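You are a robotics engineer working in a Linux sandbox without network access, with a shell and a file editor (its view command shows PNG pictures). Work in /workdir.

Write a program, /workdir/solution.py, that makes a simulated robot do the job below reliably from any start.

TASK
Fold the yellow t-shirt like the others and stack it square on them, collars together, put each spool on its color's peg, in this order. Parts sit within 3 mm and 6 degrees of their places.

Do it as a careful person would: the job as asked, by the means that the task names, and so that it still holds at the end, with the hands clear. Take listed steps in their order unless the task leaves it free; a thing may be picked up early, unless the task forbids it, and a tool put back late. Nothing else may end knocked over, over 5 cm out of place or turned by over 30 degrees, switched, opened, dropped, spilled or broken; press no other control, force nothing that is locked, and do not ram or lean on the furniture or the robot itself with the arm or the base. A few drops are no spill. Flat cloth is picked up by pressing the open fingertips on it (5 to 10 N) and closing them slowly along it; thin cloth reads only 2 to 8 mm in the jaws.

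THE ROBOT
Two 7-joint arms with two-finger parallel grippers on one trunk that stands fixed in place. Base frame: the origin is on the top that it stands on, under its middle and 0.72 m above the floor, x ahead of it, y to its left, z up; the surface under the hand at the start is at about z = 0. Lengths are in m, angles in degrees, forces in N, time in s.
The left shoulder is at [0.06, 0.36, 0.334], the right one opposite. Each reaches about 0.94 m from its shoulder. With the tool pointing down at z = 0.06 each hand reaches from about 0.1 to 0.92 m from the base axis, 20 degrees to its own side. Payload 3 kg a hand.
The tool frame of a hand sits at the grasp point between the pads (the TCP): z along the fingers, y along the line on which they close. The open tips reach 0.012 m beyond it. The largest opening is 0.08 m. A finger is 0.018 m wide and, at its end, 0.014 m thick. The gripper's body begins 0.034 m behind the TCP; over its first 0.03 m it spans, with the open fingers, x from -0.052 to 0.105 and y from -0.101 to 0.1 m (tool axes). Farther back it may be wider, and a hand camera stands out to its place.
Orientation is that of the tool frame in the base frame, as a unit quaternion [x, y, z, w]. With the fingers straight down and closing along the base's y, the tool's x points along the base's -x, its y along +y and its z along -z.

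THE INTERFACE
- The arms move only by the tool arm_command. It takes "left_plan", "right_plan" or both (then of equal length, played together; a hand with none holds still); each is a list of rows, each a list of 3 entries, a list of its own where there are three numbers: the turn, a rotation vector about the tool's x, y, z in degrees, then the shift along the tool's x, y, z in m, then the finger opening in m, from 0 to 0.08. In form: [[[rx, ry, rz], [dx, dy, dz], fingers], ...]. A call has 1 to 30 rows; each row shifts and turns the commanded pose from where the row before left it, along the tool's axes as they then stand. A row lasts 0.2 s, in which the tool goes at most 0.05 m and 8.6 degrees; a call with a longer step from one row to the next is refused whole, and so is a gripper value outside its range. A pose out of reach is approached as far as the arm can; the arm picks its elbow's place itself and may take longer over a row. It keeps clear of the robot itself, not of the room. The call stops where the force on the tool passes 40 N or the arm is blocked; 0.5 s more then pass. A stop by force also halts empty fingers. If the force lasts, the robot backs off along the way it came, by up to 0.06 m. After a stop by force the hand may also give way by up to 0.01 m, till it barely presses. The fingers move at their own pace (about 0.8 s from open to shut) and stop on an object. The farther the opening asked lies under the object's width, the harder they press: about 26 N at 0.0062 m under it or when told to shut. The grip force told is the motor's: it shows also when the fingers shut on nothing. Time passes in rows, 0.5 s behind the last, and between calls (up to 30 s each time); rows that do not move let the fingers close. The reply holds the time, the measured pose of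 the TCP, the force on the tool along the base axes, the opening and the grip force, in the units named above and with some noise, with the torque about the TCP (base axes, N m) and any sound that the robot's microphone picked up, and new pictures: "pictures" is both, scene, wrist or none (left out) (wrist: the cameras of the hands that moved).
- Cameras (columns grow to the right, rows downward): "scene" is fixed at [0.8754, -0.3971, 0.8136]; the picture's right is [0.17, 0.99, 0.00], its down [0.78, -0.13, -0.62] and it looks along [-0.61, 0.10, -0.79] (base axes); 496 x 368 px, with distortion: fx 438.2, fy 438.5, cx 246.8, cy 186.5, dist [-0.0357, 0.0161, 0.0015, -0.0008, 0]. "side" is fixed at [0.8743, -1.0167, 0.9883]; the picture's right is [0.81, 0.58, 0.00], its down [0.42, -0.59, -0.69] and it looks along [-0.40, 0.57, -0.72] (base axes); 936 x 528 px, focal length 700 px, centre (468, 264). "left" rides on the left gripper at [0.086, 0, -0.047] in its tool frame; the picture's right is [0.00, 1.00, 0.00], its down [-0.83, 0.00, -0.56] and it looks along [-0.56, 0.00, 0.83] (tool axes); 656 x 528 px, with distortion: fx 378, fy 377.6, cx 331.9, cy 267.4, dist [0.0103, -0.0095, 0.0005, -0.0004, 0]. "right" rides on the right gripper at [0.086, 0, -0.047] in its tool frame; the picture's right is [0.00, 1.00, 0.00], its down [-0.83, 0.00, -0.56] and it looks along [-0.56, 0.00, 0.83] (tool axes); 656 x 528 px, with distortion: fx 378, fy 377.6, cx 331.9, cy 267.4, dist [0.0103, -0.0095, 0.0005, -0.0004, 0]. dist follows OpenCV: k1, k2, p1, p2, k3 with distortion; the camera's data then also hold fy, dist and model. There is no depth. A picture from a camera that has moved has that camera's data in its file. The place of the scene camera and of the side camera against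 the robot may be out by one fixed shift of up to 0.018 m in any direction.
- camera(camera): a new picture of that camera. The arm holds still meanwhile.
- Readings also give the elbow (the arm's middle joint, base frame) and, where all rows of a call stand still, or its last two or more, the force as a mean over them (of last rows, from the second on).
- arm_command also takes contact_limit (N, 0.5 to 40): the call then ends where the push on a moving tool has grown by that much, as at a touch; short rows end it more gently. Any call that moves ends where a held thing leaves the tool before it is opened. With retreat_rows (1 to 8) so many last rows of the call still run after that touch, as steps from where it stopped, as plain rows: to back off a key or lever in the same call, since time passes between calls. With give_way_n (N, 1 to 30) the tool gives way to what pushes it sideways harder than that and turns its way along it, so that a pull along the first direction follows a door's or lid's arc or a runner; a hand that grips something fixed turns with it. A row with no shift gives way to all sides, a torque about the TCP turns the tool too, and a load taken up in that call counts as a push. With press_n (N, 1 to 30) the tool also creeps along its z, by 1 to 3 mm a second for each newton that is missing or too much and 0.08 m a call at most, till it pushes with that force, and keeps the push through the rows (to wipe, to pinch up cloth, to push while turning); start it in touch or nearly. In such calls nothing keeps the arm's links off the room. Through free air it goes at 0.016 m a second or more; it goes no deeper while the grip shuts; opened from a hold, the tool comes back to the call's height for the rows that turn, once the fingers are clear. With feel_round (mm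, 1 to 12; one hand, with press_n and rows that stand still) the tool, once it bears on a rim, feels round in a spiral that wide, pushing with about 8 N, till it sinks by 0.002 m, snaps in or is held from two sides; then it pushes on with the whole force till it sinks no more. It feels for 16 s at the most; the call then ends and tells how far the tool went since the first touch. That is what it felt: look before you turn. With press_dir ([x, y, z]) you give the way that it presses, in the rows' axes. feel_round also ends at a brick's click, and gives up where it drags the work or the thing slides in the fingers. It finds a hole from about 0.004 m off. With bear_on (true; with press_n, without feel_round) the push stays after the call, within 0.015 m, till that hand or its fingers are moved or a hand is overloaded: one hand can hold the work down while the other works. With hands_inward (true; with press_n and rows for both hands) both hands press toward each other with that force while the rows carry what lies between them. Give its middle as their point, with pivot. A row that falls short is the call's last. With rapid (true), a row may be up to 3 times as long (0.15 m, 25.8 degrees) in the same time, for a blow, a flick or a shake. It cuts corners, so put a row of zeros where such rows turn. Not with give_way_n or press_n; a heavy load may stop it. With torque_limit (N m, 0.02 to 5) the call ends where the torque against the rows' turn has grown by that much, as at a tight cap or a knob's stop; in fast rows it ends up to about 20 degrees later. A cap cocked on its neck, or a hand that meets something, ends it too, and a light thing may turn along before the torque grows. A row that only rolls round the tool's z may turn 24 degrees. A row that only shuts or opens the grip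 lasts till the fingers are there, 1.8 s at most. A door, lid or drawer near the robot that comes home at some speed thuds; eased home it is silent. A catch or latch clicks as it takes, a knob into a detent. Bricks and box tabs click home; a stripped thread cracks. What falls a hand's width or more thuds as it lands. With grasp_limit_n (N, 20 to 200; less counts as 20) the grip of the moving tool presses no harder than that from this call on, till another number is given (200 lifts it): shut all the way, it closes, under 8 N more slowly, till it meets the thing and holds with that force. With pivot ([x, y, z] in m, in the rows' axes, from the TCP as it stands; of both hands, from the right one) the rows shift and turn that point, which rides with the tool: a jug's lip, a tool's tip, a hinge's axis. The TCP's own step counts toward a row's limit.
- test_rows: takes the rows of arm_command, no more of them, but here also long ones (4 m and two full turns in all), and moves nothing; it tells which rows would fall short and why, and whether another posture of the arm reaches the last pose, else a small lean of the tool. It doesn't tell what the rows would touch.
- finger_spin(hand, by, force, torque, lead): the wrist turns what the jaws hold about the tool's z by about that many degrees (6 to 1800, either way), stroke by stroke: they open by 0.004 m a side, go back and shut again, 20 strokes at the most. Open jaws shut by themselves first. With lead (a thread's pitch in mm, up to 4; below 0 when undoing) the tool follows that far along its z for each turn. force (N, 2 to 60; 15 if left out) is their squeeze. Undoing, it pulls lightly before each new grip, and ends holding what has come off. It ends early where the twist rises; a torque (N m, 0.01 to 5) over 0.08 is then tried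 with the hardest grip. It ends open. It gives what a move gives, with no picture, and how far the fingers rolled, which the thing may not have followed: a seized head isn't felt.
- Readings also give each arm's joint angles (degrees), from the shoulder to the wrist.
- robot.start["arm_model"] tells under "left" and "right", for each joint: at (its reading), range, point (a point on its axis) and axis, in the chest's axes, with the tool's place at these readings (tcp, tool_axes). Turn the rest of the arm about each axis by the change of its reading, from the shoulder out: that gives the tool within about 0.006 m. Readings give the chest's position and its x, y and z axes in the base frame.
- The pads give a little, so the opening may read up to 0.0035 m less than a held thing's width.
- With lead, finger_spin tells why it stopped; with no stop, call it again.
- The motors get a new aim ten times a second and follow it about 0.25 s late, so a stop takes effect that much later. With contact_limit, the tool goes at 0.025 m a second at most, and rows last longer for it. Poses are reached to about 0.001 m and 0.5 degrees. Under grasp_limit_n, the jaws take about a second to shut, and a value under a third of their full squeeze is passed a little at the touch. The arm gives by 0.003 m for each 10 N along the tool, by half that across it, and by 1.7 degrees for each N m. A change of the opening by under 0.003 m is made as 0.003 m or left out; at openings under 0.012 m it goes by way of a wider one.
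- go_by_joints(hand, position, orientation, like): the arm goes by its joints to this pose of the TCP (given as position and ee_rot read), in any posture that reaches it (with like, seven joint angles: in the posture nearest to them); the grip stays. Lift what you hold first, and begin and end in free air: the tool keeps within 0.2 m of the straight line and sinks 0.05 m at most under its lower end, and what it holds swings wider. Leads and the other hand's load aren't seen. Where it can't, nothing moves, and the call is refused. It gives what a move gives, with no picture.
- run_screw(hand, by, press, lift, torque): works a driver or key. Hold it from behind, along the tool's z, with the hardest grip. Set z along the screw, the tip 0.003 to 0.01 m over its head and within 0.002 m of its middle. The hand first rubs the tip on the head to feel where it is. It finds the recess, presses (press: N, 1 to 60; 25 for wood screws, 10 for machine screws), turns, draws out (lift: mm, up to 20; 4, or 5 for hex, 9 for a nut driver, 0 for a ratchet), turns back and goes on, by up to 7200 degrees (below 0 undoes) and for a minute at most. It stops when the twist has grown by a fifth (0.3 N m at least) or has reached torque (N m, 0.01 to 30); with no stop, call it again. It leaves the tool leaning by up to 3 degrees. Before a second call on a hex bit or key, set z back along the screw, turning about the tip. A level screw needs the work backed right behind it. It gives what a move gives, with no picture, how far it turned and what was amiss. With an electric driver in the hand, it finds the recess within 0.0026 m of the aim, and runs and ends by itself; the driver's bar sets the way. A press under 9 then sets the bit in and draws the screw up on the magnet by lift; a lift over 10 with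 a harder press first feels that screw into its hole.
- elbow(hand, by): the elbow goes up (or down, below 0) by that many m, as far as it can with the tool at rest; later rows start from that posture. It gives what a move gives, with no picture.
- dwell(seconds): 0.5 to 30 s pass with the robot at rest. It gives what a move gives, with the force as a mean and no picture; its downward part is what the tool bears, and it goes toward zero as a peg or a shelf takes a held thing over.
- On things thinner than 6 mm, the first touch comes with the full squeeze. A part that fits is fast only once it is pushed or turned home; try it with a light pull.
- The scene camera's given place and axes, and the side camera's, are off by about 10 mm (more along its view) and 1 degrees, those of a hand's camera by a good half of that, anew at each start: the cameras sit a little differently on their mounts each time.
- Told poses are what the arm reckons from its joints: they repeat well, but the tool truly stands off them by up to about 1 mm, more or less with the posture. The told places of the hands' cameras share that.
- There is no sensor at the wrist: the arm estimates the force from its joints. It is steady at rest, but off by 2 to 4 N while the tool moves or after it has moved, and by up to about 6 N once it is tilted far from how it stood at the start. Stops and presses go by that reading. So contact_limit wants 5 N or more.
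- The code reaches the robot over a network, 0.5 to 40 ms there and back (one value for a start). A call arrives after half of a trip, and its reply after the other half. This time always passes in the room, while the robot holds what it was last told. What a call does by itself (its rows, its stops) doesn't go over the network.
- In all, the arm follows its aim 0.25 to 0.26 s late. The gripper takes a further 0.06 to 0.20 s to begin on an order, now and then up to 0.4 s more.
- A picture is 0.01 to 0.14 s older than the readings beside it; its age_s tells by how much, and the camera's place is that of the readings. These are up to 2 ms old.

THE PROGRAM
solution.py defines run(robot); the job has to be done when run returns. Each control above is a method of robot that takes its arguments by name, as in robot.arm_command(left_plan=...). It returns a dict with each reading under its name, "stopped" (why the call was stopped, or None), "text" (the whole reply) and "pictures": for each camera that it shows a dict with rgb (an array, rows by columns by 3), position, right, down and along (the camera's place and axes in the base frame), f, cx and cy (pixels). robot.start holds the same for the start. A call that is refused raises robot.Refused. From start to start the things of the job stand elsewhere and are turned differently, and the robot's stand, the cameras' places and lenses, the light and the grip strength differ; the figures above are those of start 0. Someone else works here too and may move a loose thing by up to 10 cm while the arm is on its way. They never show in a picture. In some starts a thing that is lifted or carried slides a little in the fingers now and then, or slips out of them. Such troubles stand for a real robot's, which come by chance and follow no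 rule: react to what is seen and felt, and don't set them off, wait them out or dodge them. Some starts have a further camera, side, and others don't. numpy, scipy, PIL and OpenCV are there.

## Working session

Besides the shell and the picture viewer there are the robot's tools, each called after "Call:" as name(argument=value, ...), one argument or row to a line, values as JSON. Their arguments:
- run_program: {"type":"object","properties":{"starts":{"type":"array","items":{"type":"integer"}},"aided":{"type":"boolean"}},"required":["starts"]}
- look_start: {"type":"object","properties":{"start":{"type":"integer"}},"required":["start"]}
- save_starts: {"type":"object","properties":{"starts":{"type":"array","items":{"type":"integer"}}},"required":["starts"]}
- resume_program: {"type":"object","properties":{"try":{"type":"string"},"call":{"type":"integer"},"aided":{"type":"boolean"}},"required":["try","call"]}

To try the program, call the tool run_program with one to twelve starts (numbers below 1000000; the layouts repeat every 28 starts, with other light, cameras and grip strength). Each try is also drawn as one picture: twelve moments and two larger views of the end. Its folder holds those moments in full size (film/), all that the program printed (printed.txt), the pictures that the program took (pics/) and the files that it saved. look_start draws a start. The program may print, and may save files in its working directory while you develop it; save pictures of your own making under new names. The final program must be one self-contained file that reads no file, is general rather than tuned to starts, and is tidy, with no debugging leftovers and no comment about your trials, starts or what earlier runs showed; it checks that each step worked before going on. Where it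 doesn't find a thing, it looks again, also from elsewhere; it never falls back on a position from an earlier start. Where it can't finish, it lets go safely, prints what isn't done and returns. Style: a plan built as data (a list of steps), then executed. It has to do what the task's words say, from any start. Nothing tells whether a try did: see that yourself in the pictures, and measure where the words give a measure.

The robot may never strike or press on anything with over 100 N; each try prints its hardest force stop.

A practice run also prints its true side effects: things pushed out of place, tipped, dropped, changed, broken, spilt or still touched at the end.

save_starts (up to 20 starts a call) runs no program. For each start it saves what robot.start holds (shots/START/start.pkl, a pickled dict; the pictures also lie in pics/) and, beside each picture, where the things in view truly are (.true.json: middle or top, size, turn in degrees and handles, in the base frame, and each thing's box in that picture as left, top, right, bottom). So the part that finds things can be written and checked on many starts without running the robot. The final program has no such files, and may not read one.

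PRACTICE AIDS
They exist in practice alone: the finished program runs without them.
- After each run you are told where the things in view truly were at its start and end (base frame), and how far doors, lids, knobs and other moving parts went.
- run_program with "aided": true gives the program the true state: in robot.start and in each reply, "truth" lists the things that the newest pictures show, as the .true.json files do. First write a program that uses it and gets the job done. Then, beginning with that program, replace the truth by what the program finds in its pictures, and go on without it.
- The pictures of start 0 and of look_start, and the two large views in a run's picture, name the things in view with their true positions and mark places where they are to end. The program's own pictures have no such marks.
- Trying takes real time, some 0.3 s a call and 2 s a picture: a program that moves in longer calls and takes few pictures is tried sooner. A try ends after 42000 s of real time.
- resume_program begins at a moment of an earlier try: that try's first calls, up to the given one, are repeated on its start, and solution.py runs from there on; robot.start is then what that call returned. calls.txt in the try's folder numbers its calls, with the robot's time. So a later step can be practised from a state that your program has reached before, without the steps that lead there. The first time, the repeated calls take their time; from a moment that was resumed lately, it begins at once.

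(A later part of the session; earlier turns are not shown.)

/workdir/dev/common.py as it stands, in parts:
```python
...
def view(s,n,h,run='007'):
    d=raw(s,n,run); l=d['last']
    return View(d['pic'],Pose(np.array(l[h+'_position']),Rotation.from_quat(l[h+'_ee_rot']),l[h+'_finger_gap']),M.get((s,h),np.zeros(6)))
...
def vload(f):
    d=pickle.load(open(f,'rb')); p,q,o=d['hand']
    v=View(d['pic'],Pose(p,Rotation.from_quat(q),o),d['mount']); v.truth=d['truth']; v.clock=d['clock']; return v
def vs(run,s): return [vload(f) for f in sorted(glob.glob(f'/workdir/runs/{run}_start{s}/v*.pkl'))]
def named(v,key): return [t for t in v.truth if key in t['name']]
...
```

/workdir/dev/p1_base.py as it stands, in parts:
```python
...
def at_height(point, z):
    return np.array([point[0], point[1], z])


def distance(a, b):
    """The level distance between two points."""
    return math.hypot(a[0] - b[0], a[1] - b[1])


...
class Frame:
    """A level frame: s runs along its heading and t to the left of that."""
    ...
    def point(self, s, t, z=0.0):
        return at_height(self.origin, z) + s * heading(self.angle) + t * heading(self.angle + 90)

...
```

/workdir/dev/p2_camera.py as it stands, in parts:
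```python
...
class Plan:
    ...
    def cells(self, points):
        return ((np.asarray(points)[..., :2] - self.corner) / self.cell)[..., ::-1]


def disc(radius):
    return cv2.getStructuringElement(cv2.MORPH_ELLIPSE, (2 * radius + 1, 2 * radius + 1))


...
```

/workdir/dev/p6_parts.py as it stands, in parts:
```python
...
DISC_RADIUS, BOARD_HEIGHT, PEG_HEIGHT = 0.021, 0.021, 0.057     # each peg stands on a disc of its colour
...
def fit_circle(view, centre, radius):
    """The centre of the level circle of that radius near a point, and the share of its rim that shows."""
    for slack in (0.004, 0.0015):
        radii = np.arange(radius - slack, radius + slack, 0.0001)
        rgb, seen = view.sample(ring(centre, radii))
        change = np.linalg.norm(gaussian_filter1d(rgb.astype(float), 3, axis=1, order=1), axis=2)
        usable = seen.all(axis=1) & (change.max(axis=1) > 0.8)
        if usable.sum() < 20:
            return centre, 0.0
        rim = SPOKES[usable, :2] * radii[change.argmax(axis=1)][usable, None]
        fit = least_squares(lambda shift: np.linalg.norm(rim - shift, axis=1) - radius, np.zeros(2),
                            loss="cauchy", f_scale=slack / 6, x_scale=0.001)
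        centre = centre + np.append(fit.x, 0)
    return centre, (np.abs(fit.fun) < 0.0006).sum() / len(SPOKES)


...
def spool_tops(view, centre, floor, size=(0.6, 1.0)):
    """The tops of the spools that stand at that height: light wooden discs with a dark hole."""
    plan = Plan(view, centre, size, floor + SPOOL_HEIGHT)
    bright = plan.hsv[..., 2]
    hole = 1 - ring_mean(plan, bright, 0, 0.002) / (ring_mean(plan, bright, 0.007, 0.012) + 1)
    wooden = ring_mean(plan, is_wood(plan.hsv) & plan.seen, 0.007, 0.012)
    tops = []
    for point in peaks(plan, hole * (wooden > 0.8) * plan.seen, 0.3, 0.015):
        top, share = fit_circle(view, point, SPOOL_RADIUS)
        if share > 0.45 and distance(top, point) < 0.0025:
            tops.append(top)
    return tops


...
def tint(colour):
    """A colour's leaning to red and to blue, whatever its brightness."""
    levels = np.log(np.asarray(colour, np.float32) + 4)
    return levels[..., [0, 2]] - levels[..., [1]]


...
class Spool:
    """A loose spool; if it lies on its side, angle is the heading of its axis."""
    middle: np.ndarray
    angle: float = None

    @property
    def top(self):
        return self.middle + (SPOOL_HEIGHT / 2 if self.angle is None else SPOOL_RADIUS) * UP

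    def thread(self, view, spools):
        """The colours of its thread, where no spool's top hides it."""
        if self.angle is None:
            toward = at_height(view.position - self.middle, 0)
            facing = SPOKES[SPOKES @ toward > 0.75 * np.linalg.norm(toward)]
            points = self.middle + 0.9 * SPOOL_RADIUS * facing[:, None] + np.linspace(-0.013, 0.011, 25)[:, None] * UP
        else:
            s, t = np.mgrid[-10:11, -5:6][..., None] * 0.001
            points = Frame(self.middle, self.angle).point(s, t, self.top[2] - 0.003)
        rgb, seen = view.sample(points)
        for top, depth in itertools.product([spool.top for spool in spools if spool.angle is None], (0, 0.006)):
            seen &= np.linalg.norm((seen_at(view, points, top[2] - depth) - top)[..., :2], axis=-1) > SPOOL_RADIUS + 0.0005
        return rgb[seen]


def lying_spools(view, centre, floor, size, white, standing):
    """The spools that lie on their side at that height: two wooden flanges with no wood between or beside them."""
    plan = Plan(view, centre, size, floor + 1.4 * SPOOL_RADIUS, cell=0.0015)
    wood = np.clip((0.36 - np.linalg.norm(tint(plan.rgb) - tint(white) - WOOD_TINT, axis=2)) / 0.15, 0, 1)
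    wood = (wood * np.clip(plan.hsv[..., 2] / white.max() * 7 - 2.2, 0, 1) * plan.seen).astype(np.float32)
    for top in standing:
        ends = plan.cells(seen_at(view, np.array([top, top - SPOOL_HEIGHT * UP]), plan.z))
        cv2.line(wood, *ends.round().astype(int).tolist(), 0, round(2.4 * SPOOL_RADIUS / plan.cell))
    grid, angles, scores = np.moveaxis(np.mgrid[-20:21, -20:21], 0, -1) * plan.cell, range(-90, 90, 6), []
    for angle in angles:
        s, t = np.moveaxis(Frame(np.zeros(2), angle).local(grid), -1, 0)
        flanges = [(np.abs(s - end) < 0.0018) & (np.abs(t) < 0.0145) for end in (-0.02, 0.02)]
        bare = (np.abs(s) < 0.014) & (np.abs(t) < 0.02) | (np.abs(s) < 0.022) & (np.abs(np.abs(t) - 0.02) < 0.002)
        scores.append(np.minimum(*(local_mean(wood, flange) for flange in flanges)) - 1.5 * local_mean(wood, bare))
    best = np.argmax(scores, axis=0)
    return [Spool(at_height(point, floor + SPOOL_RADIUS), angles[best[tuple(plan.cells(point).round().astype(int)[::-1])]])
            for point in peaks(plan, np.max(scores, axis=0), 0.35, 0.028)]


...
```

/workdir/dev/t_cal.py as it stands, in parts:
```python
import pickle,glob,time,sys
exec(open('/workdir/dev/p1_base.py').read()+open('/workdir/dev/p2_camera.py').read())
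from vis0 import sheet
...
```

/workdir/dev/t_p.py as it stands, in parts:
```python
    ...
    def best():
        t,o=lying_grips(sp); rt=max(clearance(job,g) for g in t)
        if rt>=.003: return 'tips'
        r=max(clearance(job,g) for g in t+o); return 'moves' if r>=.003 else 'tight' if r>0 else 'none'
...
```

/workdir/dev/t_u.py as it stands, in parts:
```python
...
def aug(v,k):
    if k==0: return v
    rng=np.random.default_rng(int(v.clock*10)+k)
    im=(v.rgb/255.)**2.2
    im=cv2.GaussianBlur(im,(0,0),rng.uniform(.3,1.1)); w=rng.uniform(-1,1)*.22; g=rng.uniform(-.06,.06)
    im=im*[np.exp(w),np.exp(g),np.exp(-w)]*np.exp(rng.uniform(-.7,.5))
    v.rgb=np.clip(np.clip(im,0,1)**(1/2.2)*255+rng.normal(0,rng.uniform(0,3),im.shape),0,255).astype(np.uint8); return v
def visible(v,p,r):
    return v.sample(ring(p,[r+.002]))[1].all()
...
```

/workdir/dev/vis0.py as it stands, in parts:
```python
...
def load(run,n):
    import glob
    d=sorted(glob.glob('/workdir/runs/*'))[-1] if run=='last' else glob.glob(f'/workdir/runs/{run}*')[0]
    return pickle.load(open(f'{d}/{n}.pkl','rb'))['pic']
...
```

View /workdir/pics/a.png

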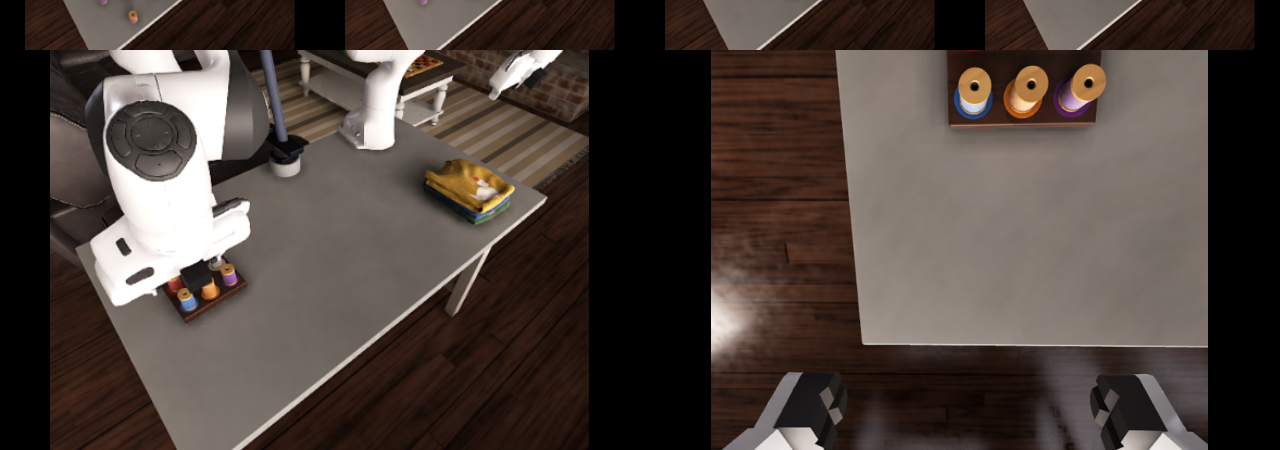

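```bash
cd /workdir/runs; ls 019_start6/pics | head -5; ls 019_start6/pics | wc -l; python - <<'E'
from PIL import Image
ims=[]
for s in (6,10,22,19,27,17):
    im=Image.open(f'019_start{s}/film.png'); ims.append(im.crop((0,600,640,1000)))
W=Image.new('RGB',(1920,800))
for i,im in enumerate(ims): W.paste(im,(640*(i%3),400*(i//3)))
W.save('/workdir/pics/a.png')
E
```

```text
000_left.json
000_left.png
000_right.json
000_right.png
000_scene.json
154
```

View /workdir/pics/a.png

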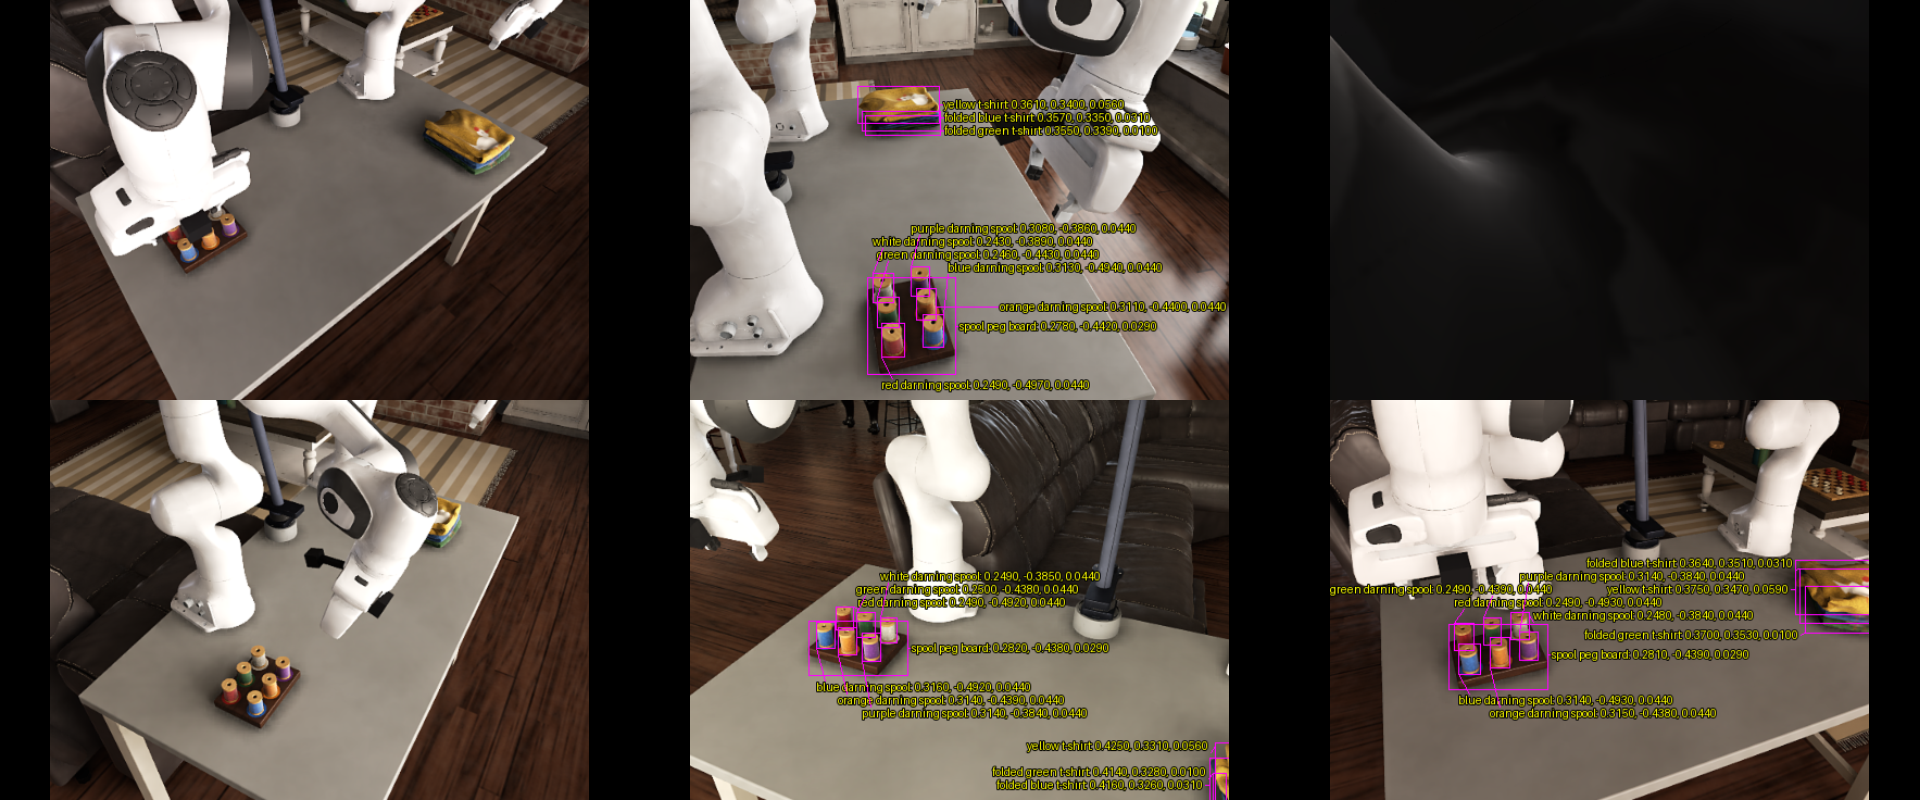

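```bash
cd /workdir/runs; grep -h "^t=" 019_start6/log.txt | awk -F' ' '{t=substr($1,3)+0; if (t>255 && t<275) print}' | cut -c1-200; grep -h -B12 -A3 "joint 4 at its end" 019_start6/log.txt | grep "right" | cut -c1-200; echo; grep -h "hand out of reach" 019_start*/log.txt 017_start*/log.txt | sed 's/approached as far as the arm can//' | cut -c1-170 | sort | uniq -c | sort -rn | head -50
```

```text
t=256.2 v33 {} None | r [ 0.3449 -0.5019  0.172 ] F=[ 0.7 -0.1  0.6] gap=0.0802 g=0
t=259.6 v34 {} None | r [ 0.2854 -0.4996  0.1297] F=[ 1.1 -0.1  0.6] gap=0.0543 g=0
t=260.3 v34 {} None | r [ 0.2864 -0.4988  0.0862] F=[1.1 0.1 0.5] gap=0.0543 g=0
t=263.3 v34 {'contact_limit': 10} None | r [ 0.284  -0.4985  0.0419] F=[ 1.6 -0.1 -1.1] gap=0.0543 g=0
t=264.8 v34 {} None | r [ 0.2843 -0.4984  0.0418] F=[ 1.4 -0.1 -1.1] gap=0.0441 g=39
t=265.9 v34 {} None | r [ 0.2837 -0.4985  0.1129] F=[ 4.5 -0.8  1.5] gap=0.0441 g=38
t=267.2 v34 {} a pose is out of reach | r [ 0.2963 -0.4653  0.1227] F=[ 1.  -0.3  0.3] gap=0.0441 g=39
t=268.3 v34 {} a pose is out of reach | r [ 0.3084 -0.4322  0.1234] F=[0.9 0.1 0.1] gap=0.0441 g=39
t=269.2 v34 {} None | l [0.4499 0.3794 0.3195] F=[2.6 1.1 0.5] gap=0.0802 g=0 r [ 0.3081 -0.4319  0.2001] F=[2.  1.3 0.1] gap=0.0441 g=39
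t=273.3 v34 {} None | r [ 0.4701 -0.5001  0.3   ] F=[ 1.9  0.2 -0.5] gap=0.0802 g=0
t=274.7 v34 {} None | l [0.4505 0.3804 0.3195] F=[1.7 1.1 0.4] gap=0.0802 g=0
right_position: [0.2963, -0.4653, 0.1227]
right_ee_rot: [0.21, 0.978, 0.001, -0.001]
right_ft_force: [1.0, -0.3, 0.3]
right_ft_torque: [-0.06, 0.05, -0.09]
right_finger_gap: 0.0441
right_grip_force: 39.0
right_joint angles: [-80.3, -92.8, 91.9, 173.8, 92.0, 92.8, -49.8]
right_elbow: [0.088, -0.0351, 0.316]
right hand out of reach, approached as far as the arm can: row 3 (row 3: joint 4 at its end (1 is at the shoulder); short by 0.02 m and 3.0 degrees)
right joints allow a turn about the tool's z of: [160.0, -150.0]

     10 right hand out of reach, : row 1 (row 1: joint 5, 6 at its end (1 is at the shoulder); short by 0.04 m and 7.0 degrees)
     10 right hand out of reach, : row 1 (row 1: joint 5, 6 at its end (1 is at the shoulder); short by 0.038 m and 7.0 degrees)
     10 right hand out of reach, : row 1 (row 1: joint 5, 6 at its end (1 is at the shoulder); short by 0.036 m and 7.0 degrees)
      9 right hand out of reach, : row 1 (row 1: joint 5, 6 at its end (1 is at the shoulder); short by 0.041 m and 7.0 degrees)
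      8 right hand out of reach, : row 1 (row 1: joint 5, 6 at its end (1 is at the shoulder); short by 0.042 m and 8.0 degrees)
      8 right hand out of reach, : row 1 (row 1: joint 5, 6 at its end (1 is at the shoulder); short by 0.031 m and 7.0 degrees)
      7 right hand out of reach, : row 1 (row 1: joint 5, 6 at its end (1 is at the shoulder); short by 0.042 m and 6.0 degrees)
      7 right hand out of reach, : row 1 (row 1: joint 5, 6 at its end (1 is at the shoulder); short by 0.041 m and 6.0 degrees)
      7 right hand out of reach, : row 1 (row 1: joint 5, 6 at its end (1 is at the shoulder); short by 0.04 m and 6.0 degrees)
      7 right hand out of reach, : row 1 (row 1: joint 5, 6 at its end (1 is at the shoulder); short by 0.029 m and 7.0 degrees)
      6 right hand out of reach, : row 1 (row 1: joint 5, 6 at its end (1 is at the shoulder); short by 0.039 m and 7.0 degrees)
      5 right hand out of reach, : row 1 (row 1: joint 5, 6 at its end (1 is at the shoulder); short by 0.043 m and 8.0 degrees)
      5 right hand out of reach, : row 1 (row 1: joint 5, 6 at its end (1 is at the shoulder); short by 0.034 m and 7.0 degrees)
      4 right hand out of reach, : row 1 (row 1: joint 5, 6 at its end (1 is at the shoulder); short by 0.037 m and 7.0 degrees)
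      4 right hand out of reach, : row 1 (row 1: joint 5, 6 at its end (1 is at the shoulder); short by 0.032 m and 8.0 degrees)
      4 right hand out of reach, : row 1 (row 1: joint 5, 6 at its end (1 is at the shoulder); short by 0.032 m and 7.0 degrees)
      4 right hand out of reach, : row 1 (row 1: joint 5, 6 at its end (1 is at the shoulder); short by 0.023 m and 7.0 degrees)
      4 right hand out of reach, : row 1 (row 1: joint 5, 6 at its end (1 is at the shoulder); short by 0.018 m and 7.0 degrees)
      4 right hand out of reach, : row 1 (row 1: joint 5, 6 at its end (1 is at the shoulder); short by 0.017 m and 7.0 degrees)
      4 right hand out of reach, : row 1 (row 1: joint 5, 6 at its end (1 is at the shoulder); short by 0.015 m and 7.0 degrees)
      3 right hand out of reach, : row 1 (row 1: joint 5, 6 at its end (1 is at the shoulder); short by 0.039 m and 6.0 degrees)
      3 right hand out of reach, : row 1 (row 1: joint 5, 6 at its end (1 is at the shoulder); short by 0.035 m and 7.0 degrees)
      3 right hand out of reach, : row 1 (row 1: joint 5, 6 at its end (1 is at the shoulder); short by 0.033 m and 7.0 degrees)
      3 right hand out of reach, : row 1 (row 1: joint 5, 6 at its end (1 is at the shoulder); short by 0.03 m and 7.0 degrees)
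      2 right hand out of reach, : row 2 (row 2: the arm would meet the robot's body; short by 0.024 m and 0.0 degrees)
      2 right hand out of reach, : row 2 (row 2: the arm can't take that pose from this posture; short by 0.026 m and 0.0 degrees)
      2 right hand out of reach, : row 2 (row 2: joint 6 at its end (1 is at the shoulder); short by 0.005 m and 0.0 degrees)
      2 right hand out of reach, : row 2 (row 2: joint 6 at its end (1 is at the shoulder); short by 0.003 m and 0.0 degrees)
      2 right hand out of reach, : row 10 (row 10: the arm would meet the robot's body; short by 0.0 m and 0.0 degrees)
      2 right hand out of reach, : row 1 (row 1: joint 5, 6 at its end (1 is at the shoulder); short by 0.044 m and 8.0 degrees)
      2 right hand out of reach, : row 1 (row 1: joint 5, 6 at its end (1 is at the shoulder); short by 0.043 m and 6.0 degrees)
      2 right hand out of reach, : row 1 (row 1: joint 5, 6 at its end (1 is at the shoulder); short by 0.042 m and 7.0 degrees)
      2 right hand out of reach, : row 1 (row 1: joint 5, 6 at its end (1 is at the shoulder); short by 0.038 m and 8.0 degrees)
      2 right hand out of reach, : row 1 (row 1: joint 5, 6 at its end (1 is at the shoulder); short by 0.034 m and 8.0 degrees)
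      2 right hand out of reach, : row 1 (row 1: joint 5, 6 at its end (1 is at the shoulder); short by 0.031 m and 8.0 degrees)
      2 right hand out of reach, : row 1 (row 1: joint 5, 6 at its end (1 is at the shoulder); short by 0.027 m and 7.0 degrees)
      2 right hand out of reach, : row 1 (row 1: joint 5, 6 at its end (1 is at the shoulder); short by 0.025 m and 7.0 degrees)
      2 right hand out of reach, : row 1 (row 1: joint 5, 6 at its end (1 is at the shoulder); short by 0.02 m and 8.0 degrees)
      2 right hand out of reach, : row 1 (row 1: joint 5, 6 at its end (1 is at the shoulder); short by 0.019 m and 7.0 degrees)
      2 right hand out of reach, : row 1 (row 1: joint 5, 6 at its end (1 is at the shoulder); short by 0.007 m and 7.0 degrees)
      1 right hand out of reach, : row 9 (row 9: the arm would meet the robot's body; short by 0.015 m and 0.0 degrees)
      1 right hand out of reach, : row 9 (row 9: joint 5, 6 at its end (1 is at the shoulder); short by 0.004 m and 7.0 degrees)
      1 right hand out of reach, : row 6 (row 6: the arm would meet the robot's body; short by 0.019 m and 0.0 degrees)
      1 right hand out of reach, : row 5 (row 5: joint 5, 6 at its end (1 is at the shoulder); short by 0.002 m and 8.0 degrees)
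      1 right hand out of reach, : row 5 (row 5: joint 1 at its end (1 is at the shoulder); short by 0.009 m and 1.0 degrees)
      1 right hand out of reach, : row 5 (row 5: joint 1 at its end (1 is at the shoulder); short by 0.006 m and 1.0 degrees)
      1 right hand out of reach, : row 3 (row 3: the arm would meet the robot's body; short by 0.025 m and 4.0 degrees)
      1 right hand out of reach, : row 3 (row 3: joint 5, 6 at its end (1 is at the shoulder); short by 0.032 m and 0.0 degrees)
      1 right hand out of reach, : row 3 (row 3: joint 4 at its end (1 is at the shoulder); short by 0.02 m and 3.0 degrees)
      1 right hand out of reach, : row 2 (row 2: the arm would meet the robot's body; short by 0.01 m and 0.0 degrees)
```

```bash
cd /workdir/dev; cat t_u.py; cat t_t.py | head -40; python - <<'E'
from common import *
v=vs('019',6)[27]
for t in v.truth: print({k:t[k] for k in t if k!='box'})
E
```

```text
from common import *
import multiprocessing as mp
cv2.setNumThreads(1)
def aug(v,k):
    if k==0: return v
    rng=np.random.default_rng(int(v.clock*10)+k)
    im=(v.rgb/255.)**2.2
    im=cv2.GaussianBlur(im,(0,0),rng.uniform(.3,1.1)); w=rng.uniform(-1,1)*.22; g=rng.uniform(-.06,.06)
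    im=im*[np.exp(w),np.exp(g),np.exp(-w)]*np.exp(rng.uniform(-.7,.5))
    v.rgb=np.clip(np.clip(im,0,1)**(1/2.2)*255+rng.normal(0,rng.uniform(0,3),im.shape),0,255).astype(np.uint8); return v
def visible(v,p,r):
    return v.sample(ring(p,[r+.002]))[1].all()
def feats(v,c,floor):
    plan = Plan(v, c, (0.6,0.8), floor + SPOOL_HEIGHT); bright = plan.hsv[..., 2]
    hole = 1 - ring_mean(plan, bright, 0, 0.002) / (ring_mean(plan, bright, 0.007, 0.012) + 1)
    return plan,hole
def one(a):
    f,k=a; v=aug(vload(f),k); T=named(v,'darning'); B=named(v,'board'); out=[]
    if not v.truth or v.hand.opening<0.035 or not T: return out
    c=np.array([0.34,-0.35 if B and B[0]['centre'][1]<-.5 else -0.27])
    for floor in (0,0.021):
        true=[at_height(t['centre'],floor+.044) for t in T if abs(t['centre'][2]-floor-.022)<.003 and abs(t.get('tilt',0))<10]
        plan,hole=feats(v,c,floor)
        tops=spool_tops(v,c,floor,(0.6,0.8))
        for p in tops:
            onb=bool(B) and abs(p[0]-B[0]['centre'][0])<.066 and abs(p[1]-B[0]['centre'][1])<.087
            if onb!=(floor>0): continue
            e=min([1]+[distance(p,q) for q in true]); i,j=plan.cells(p).round().astype(int)
            out.append(('tp' if e<.005 else 'fp',f,k,floor,np.linalg.norm(p-v.position),hole[max(j-2,0):j+3,max(i-2,0):i+3].max(),fit_circle(v,p,SPOOL_RADIUS)[1],e,p))
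        for q in true:
            if visible(v,q,SPOOL_RADIUS) and min([1]+[distance(p,q) for p in tops])>=.005:
                d=q-v.position; out.append(('fn',f,k,floor,np.linalg.norm(d),np.degrees(np.arccos(-d[2]/np.linalg.norm(d))),0,0,q))
    return out
if __name__=='__main__':
    fs=[f for r in ('015','017','019') for f in sorted(glob.glob(f'/workdir/runs/{r}_start*/v*r.pkl')) if 5<=int(f[-8:-5])<75]
    fs=fs[::int(sys.argv[1])]
    with mp.Pool() as P: R=sum(P.map(one,[(f,k) for f in fs for k in (0,1)],8),[])
    pickle.dump(R,open('tu.pkl','wb'))
    for k in (0,1):
        tp=np.array([r[4:8] for r in R if r[0]=='tp' and r[2]==k]); fp=[r for r in R if r[0]=='fp' and r[2]==k]; fn=[r for r in R if r[0]=='fn' and r[2]==k]
        print('aug',k,'tp',len(tp),'fp',len(fp),'fn',len(fn),'fn steep&near',sum(r[5]<35 and r[4]<.47 for r in fn))
        for lo,hi in((0,.2),(.2,.3),(.3,.4),(.4,.7)):
            m=(tp[:,0]>lo)&(tp[:,0]<=hi); print('  ',lo,hi,m.sum(),'hole',np.percentile(tp[m,1],[0,1,10,50]).round(2),'share',np.percentile(tp[m,2],[0,1,10,50]).round(2),'fn',sum(lo<r[4]<=hi and r[5]<35 for r in fn))
        for r in fp[:14]: print('   fp',r[1][14:],r[3],np.round(r[4:8],3),r[8].round(3))
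from common import *
np.set_printoptions(suppress=True,linewidth=200)
ims=[]
for s,t in ((17,237),(21,624),(26,194),(26,222),(27,340),(23,272)):
    V=[v for v in (vload(f) for f in sorted(glob.glob(f'/workdir/runs/019_start{s}/v*r.pkl'))) if abs(v.clock-t)<1.5]; v=V[-1]
    T=named(v,'darning'); c=v.hand.position
    tops=spool_tops(v,c,0.0,(0.2,0.2)); tb=spool_tops(v,c,0.021,(0.2,0.2))
    print(s,t,c.round(3),'tops',[p.round(3)[:2].tolist() for p in tops],'tb',[p.round(3)[:2].tolist() for p in tb],[(x['name'][:3],x['centre'][:2],round(fit_circle(v,at_height(x['centre'],.044),SPOOL_RADIUS)[1],2)) for x in T if distance(x['centre'],c)<0.13])
    im=v.rgb.copy()
    for p in tops: cv2.circle(im,v.project(p).astype(int).tolist(),4,(0,255,0),-1)
    cv2.putText(im,str(s),(5,20),0,.7,(255,255,255),2); ims.append(cv2.resize(im,None,fx=.7,fy=.7,interpolation=cv2.INTER_AREA))
cv2.imwrite('../pics/a.png',np.vstack([np.hstack(ims[i:i+3]) for i in range(0,len(ims),3)])[...,::-1])
v=vload('/workdir/runs/019_start15/v006r.pkl')
for x in(-.0335,.0335):
  for y in(-.0545,0,.0545):
    c=np.array([.28+x,-.54+y,.021]); radii=np.arange(.017,.025,.0001); rgb,_=v.sample(ring(c,radii))
    ch=np.linalg.norm(gaussian_filter1d(rgb.astype(float),3,axis=1,order=1),axis=2); print(x,y,np.median(radii[ch.argmax(1)]).round(4),np.median(ch.max(1)).round(2),fit_circle(v,c,DISC_RADIUS)[1])
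{'name': 'yellow t-shirt', 'centre': [0.471, 0.334, 0.055], 'corners': [[0.364, 0.255, 0.058], [0.565, 0.254, 0.059], [0.563, 0.415, 0.054], [0.368, 0.419, 0.052]], 'top_z': 0.077, 'own_corners': [[0.384, 0.309, 0.049], [0.368, 0.351, 0.048], [0.437, 0.299, 0.061], [0.438, 0.397, 0.057]], 'lies_open': 0.26, 'neck': [0.361, 0.329, 0.044]}
{'name': 'red darning spool', 'centre': [0.575, -0.46, 0.022], 'size': [0.031, 0.031, 0.044], 'yaw': -130.0, 'tilt': 0, 'foot_top_z': [0.0, 0.044]}
{'name': 'green darning spool', 'centre': [0.458, -0.45, 0.022], 'size': [0.031, 0.031, 0.044], 'yaw': -130.0, 'tilt': 0, 'foot_top_z': [0.0, 0.044]}
{'name': 'white darning spool', 'centre': [0.247, -0.386, 0.044], 'size': [0.031, 0.031, 0.044], 'yaw': 105.0, 'tilt': 0, 'foot_top_z': [0.022, 0.066]}
{'name': 'blue darning spool', 'centre': [0.539, -0.327, 0.022], 'size': [0.031, 0.031, 0.044], 'yaw': -28.0, 'tilt': 0, 'foot_top_z': [0.0, 0.044]}
{'name': 'orange darning spool', 'centre': [0.371, -0.312, 0.022], 'size': [0.031, 0.031, 0.044], 'yaw': 102.0, 'tilt': 0, 'foot_top_z': [0.0, 0.044]}
{'name': 'purple darning spool', 'centre': [0.428, -0.515, 0.022], 'size': [0.031, 0.031, 0.044], 'yaw': -59.0, 'tilt': 0, 'foot_top_z': [0.0, 0.044]}
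{'name': 'spool peg board', 'centre': [0.28, -0.44, 0.029], 'size': [0.164, 0.122, 0.057], 'yaw': 90.0, 'tilt': 0, 'foot_top_z': [0.0, 0.057]}
{'name': 'folded blue t-shirt', 'centre': [0.459, 0.333, 0.031], 'size': [0.189, 0.229, 0.021], 'yaw': 88.0, 'tilt': 0, 'foot_top_z': [0.021, 0.042]}
{'name': 'folded green t-shirt', 'centre': [0.461, 0.344, 0.01], 'size': [0.189, 0.229, 0.021], 'yaw': 86.0, 'tilt': 0, 'foot_top_z': [-0.002, 0.022]}
```

```bash
cd /workdir/dev; mkdir -p old/r019; cp p*.py old/r019/; python - <<'E'
import re
s=open('p6_parts.py').read()
s=s.replace('''    """The centre of the level circle of that radius near a point, and the share of its rim that shows."""''','''    """The centre of the level circle of about that radius near a point, and the share of its rim that shows."""''')
s=s.replace('''        fit = least_squares(lambda shift: np.linalg.norm(rim - shift, axis=1) - radius, np.zeros(2),
                            loss="cauchy", f_scale=slack / 6, x_scale=0.001)
        centre = centre + np.append(fit.x, 0)
''','''        limits = np.array([0.01, 0.01, 0.0008])         # of the shift, and of the growth that blur gives a bright disc
        fit = least_squares(lambda change: np.linalg.norm(rim - change[:2], axis=1) - radius - change[2], np.zeros(3),
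                            bounds=(-limits, limits), loss="cauchy", f_scale=slack / 6, x_scale=0.001)
        centre = centre + at_height(fit.x, 0)
''')
s=s.replace("change = np.linalg.norm(gaussian","contrast = np.linalg.norm(gaussian").replace("(change.max(axis=1) > 0.8)","(contrast.max(axis=1) > 0.8)").replace("radii[change.argmax(axis=1)]","radii[contrast.argmax(axis=1)]")
s=s.replace('''        if share > 0.45 and distance(top, point) < 0.0025:
''','''        sharp = hole[plan.index(point)] > 0.9 - np.linalg.norm(point - view.position)     # distance blurs the hole
        if sharp and share > 0.45 and distance(top, point) < 0.0025:
''')
s=s.replace("angles[best[tuple(plan.cells(point).round().astype(int)[::-1])]]","angles[best[plan.index(point)]]")
s=s.replace('''
    @property
    def name(self):
        hue, saturation, _ = cv2.cvtColor(np.uint8([[self.colour]]), cv2.COLOR_RGB2HSV)[0, 0].astype(int)
        hues = {"red": 0, "orange": 15, "yellow": 28, "green": 65, "blue": 108, "purple": 140}
        return "white" if saturation < 70 else min(hues, key=lambda name: abs((hue - hues[name] + 90) % 180 - 90))
''','''
    def name(self, white):
        hue, saturation, _ = cv2.cvtColor(np.float32([[self.colour / white]]), cv2.COLOR_RGB2HSV)[0, 0]
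        hues = {"red": 0, "orange": 30, "yellow": 56, "green": 130, "blue": 216, "purple": 280}
        return "white" if saturation < 0.2 else min(hues, key=lambda name: abs((hue - hues[name] + 180) % 360 - 180))
''')
open('p6_parts.py','w').write(s)
s=open('p2_camera.py').read()
s=s.replace('''        return ((np.asarray(points)[..., :2] - self.corner) / self.cell)[..., ::-1]
''','''        return ((np.asarray(points)[..., :2] - self.corner) / self.cell)[..., ::-1]

    def index(self, point):
        """The row and column of a point."""
        return tuple(self.cells(point).round().astype(int)[::-1])
''')
open('p2_camera.py','w').write(s)
E
cat > t_v.py <<'E'
# peg finder test: old vs new, with augmentation
from t_u import *
import types
old={}
for f in sorted(glob.glob('/workdir/dev/old/r019/p[126]_*.py')): exec(open(f).read(),old)
def truepegs(B):
    f=Frame(np.array(B['centre']),B['yaw']-90)
    return [f.point(x,y,.021) for x in(-.033,.033) for y in(-.054,0,.054)]
def one(a):
    f,k=a; v=aug(vload(f),k); B=named(v,'board')
    if not B: return []
    P=truepegs(B[0]); T=named(v,'darning'); out=[]
    empty=[p for p in P if all(distance(p,t['centre'])>.02 or t['centre'][2]>.07 for t in T)]
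    for name,fp in(('old',old['find_pegs']),('new',find_pegs)):
        F=fp(v,np.array(B[0]['centre']))
        for p in empty:
            if not visible(v,p,DISC_RADIUS): continue
            q=min(F,key=lambda q:distance(q.foot,p),default=None)
            ok=q is not None and distance(q.foot,p)<.005
            out.append((name,k,f,'tp' if ok else 'fn',np.linalg.norm(p-v.position),(q.foot-p)[:2] if ok else None,[i for i in range(6) if P[i] is p][0],q.colour if ok else None))
        for q in F:
            if min(distance(q.foot,p) for p in P)>.005 or min([1]+[distance(q.foot,p) for p in empty])>.005: out.append((name,k,f,'fp',np.linalg.norm(q.foot-v.position),q.foot[:2],-1,q.colour))
    return out
if __name__=='__main__':
    fs=[f for r in ('015','017','019') for f in sorted(glob.glob(f'/workdir/runs/{r}_start*/v*r.pkl')) if 5<=int(f[-8:-5])<60]
    fs=[f for i,f in enumerate(fs) if i%int(sys.argv[1])==0 or int(f[-8:-5]) in(5,6)]
    with mp.Pool() as P: R=sum(P.map(one,[(f,k) for f in fs for k in (0,1)],8),[])
    pickle.dump(R,open('tv.pkl','wb'))
    for name in('old','new'):
      for k in(0,1):
        Q=[r for r in R if r[0]==name and r[1]==k]
        print(name,k,*[f"[{lo},{hi}) tp {sum(r[3]=='tp' and lo<=r[4]<hi for r in Q)} fn {sum(r[3]=='fn' and lo<=r[4]<hi for r in Q)}" for lo,hi in((0,.22),(.22,.32),(.32,.45),(.45,1))],'fp',sum(r[3]=='fp' for r in Q))
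E
time python t_v.py 5
```

```text
old 0 [0,0.22) tp 139 fn 4 [0.22,0.32) tp 323 fn 1 [0.32,0.45) tp 485 fn 17 [0.45,1) tp 49 fn 3 fp 216
old 1 [0,0.22) tp 129 fn 14 [0.22,0.32) tp 298 fn 26 [0.32,0.45) tp 423 fn 79 [0.45,1) tp 45 fn 7 fp 204
new 0 [0,0.22) tp 141 fn 2 [0.22,0.32) tp 324 fn 0 [0.32,0.45) tp 497 fn 5 [0.45,1) tp 52 fn 0 fp 325
new 1 [0,0.22) tp 139 fn 4 [0.22,0.32) tp 324 fn 0 [0.32,0.45) tp 497 fn 5 [0.45,1) tp 52 fn 0 fp 332
real	3m13.198s
user	5m57.857s
sys	0m20.669s
```

```bash
cd /workdir/dev; cat > t_w.py <<'E'
from t_v import *
np.set_printoptions(suppress=True,linewidth=200,precision=2)
R=pickle.load(open('tv.pkl','rb'))
Q=[r for r in R if r[0]=='new' and r[1]==0]
run=lambda r:r[2].split('/')[3]
ref={}
for r in Q:
    if r[3]=='tp' and r[2].endswith('v006r.pkl'): ref[run(r),r[6]]=r[7]
d=[np.linalg.norm(tint(r[7])-tint(ref[run(r),r[6]])) for r in Q if r[3]=='tp' and (run(r),r[6]) in ref]
print('same peg tint dist',np.percentile(d,[50,90,99,100]))
pd=[min(np.linalg.norm(tint(ref[a,i])-tint(ref[a,j])) for i in range(6) for j in range(i) if (a,i) in ref and (a,j) in ref) for a in {k[0] for k in ref}]
print('min pair',np.sort(pd)[:5])
a=next(iter(ref))[0]; print([ (tint(ref[a,i]),ref[a,i]) for i in range(6)])
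cache={}
n=0;far=0
for r in Q:
    if r[3]!='fp': continue
    if r[2] not in cache: cache[r[2]]=vload(r[2])
    v=cache[r[2]]; P=truepegs(named(v,'board')[0]); i=int(np.argmin([distance(r[5],p) for p in P])); e=distance(r[5],P[i])
    ds=[np.linalg.norm(tint(r[7])-tint(ref[run(r),j])) if (run(r),j) in ref else 9 for j in range(6)]; j=int(np.argmin(ds))
    far+=e>.005
    if ds[j]<.4 and (j!=i or e>.005):
        n+=1
        if n<25: print(r[2][14:],'at',i,round(e,3),'like',j,round(ds[j],2),'dist',round(r[4],2),r[7])
print(n,far)
# centre error rel. to mean offset
for name in('old','new'):
    E=[]
    for f in {r[2] for r in R}:
        e=np.array([r[5] for r in R if r[0]==name and r[1]==0 and r[2]==f and r[3]=='tp' and r[4]<.33])
        if len(e)>3: E+=list(np.linalg.norm(e-np.median(e,0),axis=1))
    print(name,np.percentile(E,[50,90,99])*1000)
E
python t_w.py
```

```text
same peg tint dist [0.02 0.11 0.27 0.47]
min pair [0.78 0.79 0.82 0.84 0.84]
[(array([ 1.55, -0.06], dtype=float32), array([156.5,  30. ,  28. ])), (array([-0.7 , -0.59], dtype=float32), array([45., 95., 51.])), (array([ 0.01, -0.05], dtype=float32), array([201., 199., 189.])), (array([-0.68,  0.54], dtype=float32), array([ 46. ,  95. , 166.5])), (array([ 0.49, -1.11], dtype=float32), array([197. , 119. ,  36.5])), (array([0.71, 0.91], dtype=float32), array([ 96.,  45., 118.]))]
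0 219
old [0.32 0.56 0.83]
new [0.32 0.55 0.84]
```

```bash
cd /workdir/dev; cat > t_x.py <<'E'
from t_v import *
np.set_printoptions(suppress=True,linewidth=200,precision=3)
R=pickle.load(open('tv.pkl','rb'))
cache={}
from collections import Counter
C=Counter()
for r in R:
    if r[3]!='fp': continue
    if r[2] not in cache: cache[r[2]]=vload(r[2])
    v=cache[r[2]]; B=named(v,'board')[0]; P=truepegs(B); e=min(distance(r[5],p) for p in P)
    if e>.005:
        C[r[0],r[1],r[2].split('/')[3],B['yaw']]+=1
        if r[0]=='new' and r[1]==0 and sum(C.values())%25==0: print(r[2][14:],r[5],round(e,3),r[7],B['centre'],B['size'],B['yaw'])
print([(k[2],k[3],n) for k,n in C.items() if k[:2]==('new',0)])
print([(r[0],r[1],r[2][14:],r[3]) for r in R if r[0]=='new' and r[3]!='tp' and r[2][-8:-5] in('005','006') and '015' not in r[2]])
E
python t_x.py
```

```text
015_start1/v010r.pkl [ 0.475 -0.244] 0.215 [160. 115.  68.] [0.28, -0.44, 0.029] [0.164, 0.122, 0.057] 90.0
015_start18/v027r.pkl [ 0.258 -0.535] 0.012 [196. 153.  95.] [0.28, -0.54, 0.029] [0.164, 0.122, 0.057] 90.0
015_start22/v048r.pkl [ 0.239 -0.468] 0.027 [164. 110.  59.] [0.285, -0.445, 0.029] [0.164, 0.122, 0.057] 89.0
017_start0/v034r.pkl [ 0.271 -0.573] 0.031 [173.  136.   79.5] [0.28, -0.539, 0.029] [0.164, 0.122, 0.057] 90.0
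017_start0/v049r.pkl [ 0.231 -0.545] 0.019 [167. 124.  70.] [0.281, -0.538, 0.029] [0.164, 0.122, 0.057] 90.0
017_start1/v044r.pkl [ 0.24  -0.438] 0.009 [198. 147.  89.] [0.282, -0.439, 0.029] [0.164, 0.122, 0.057] 90.0
017_start18/v049r.pkl [ 0.24  -0.615] 0.024 [187. 141.  82.] [0.279, -0.537, 0.029] [0.164, 0.122, 0.057] 90.0
017_start18/v059r.pkl [ 0.318 -0.527] 0.012 [182. 135.  81.] [0.279, -0.537, 0.029] [0.164, 0.122, 0.057] 90.0
017_start5/v034r.pkl [ 0.469 -0.368] 0.158 [230. 176. 108.] [0.279, -0.44, 0.029] [0.164, 0.122, 0.057] 90.0
019_start21/v050r.pkl [ 0.255 -0.452] 0.034 [196. 149.  92.] [0.281, -0.539, 0.029] [0.164, 0.122, 0.057] 90.0
019_start22/v053r.pkl [ 0.241 -0.383] 0.01 [158. 107.  59.] [0.281, -0.442, 0.029] [0.164, 0.122, 0.057] 88.0
[('015_start0', 90.0, 3), ('015_start0', 86.0, 4), ('015_start0', 88.0, 2), ('015_start1', 90.0, 2), ('015_start1', 92.0, 9), ('015_start11', 90.0, 4), ('015_start11', 93.0, 2), ('015_start13', 89.0, 4), ('015_start13', 90.0, 2), ('015_start18', 90.0, 6), ('015_start2', 90.0, 5), ('015_start2', 87.0, 6), ('015_start22', 89.0, 5), ('015_start25', 90.0, 3), ('015_start25', 93.0, 5), ('015_start3', 91.0, 9), ('015_start5', 90.0, 9), ('015_start7', 90.0, 9), ('015_start9', 90.0, 1), ('015_start9', 88.0, 4), ('017_start0', 90.0, 11), ('017_start1', 90.0, 8), ('017_start11', 90.0, 3), ('017_start11', 89.0, 6), ('017_start13', 90.0, 3), ('017_start18', 90.0, 14), ('017_start2', 90.0, 1), ('017_start2', 89.0, 5), ('017_start25', 89.0, 4), ('017_start3', 90.0, 6), ('017_start3', 91.0, 1), ('017_start4', 90.0, 3), ('017_start5', 90.0, 4), ('017_start8', 90.0, 3), ('017_start9', 93.0, 8), ('019_start10', 92.0, 1), ('019_start12', 90.0, 2), ('019_start15', 90.0, 2), ('019_start17', 90.0, 2), ('019_start19', 90.0, 7), ('019_start21',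 90.0, 3), ('019_start22', 88.0, 11), ('019_start26', 90.0, 1), ('019_start27', 90.0, 4), ('019_start6', 90.0, 1), ('019_start6', 91.0, 5), ('019_start7', 90.0, 6)]
[]
```

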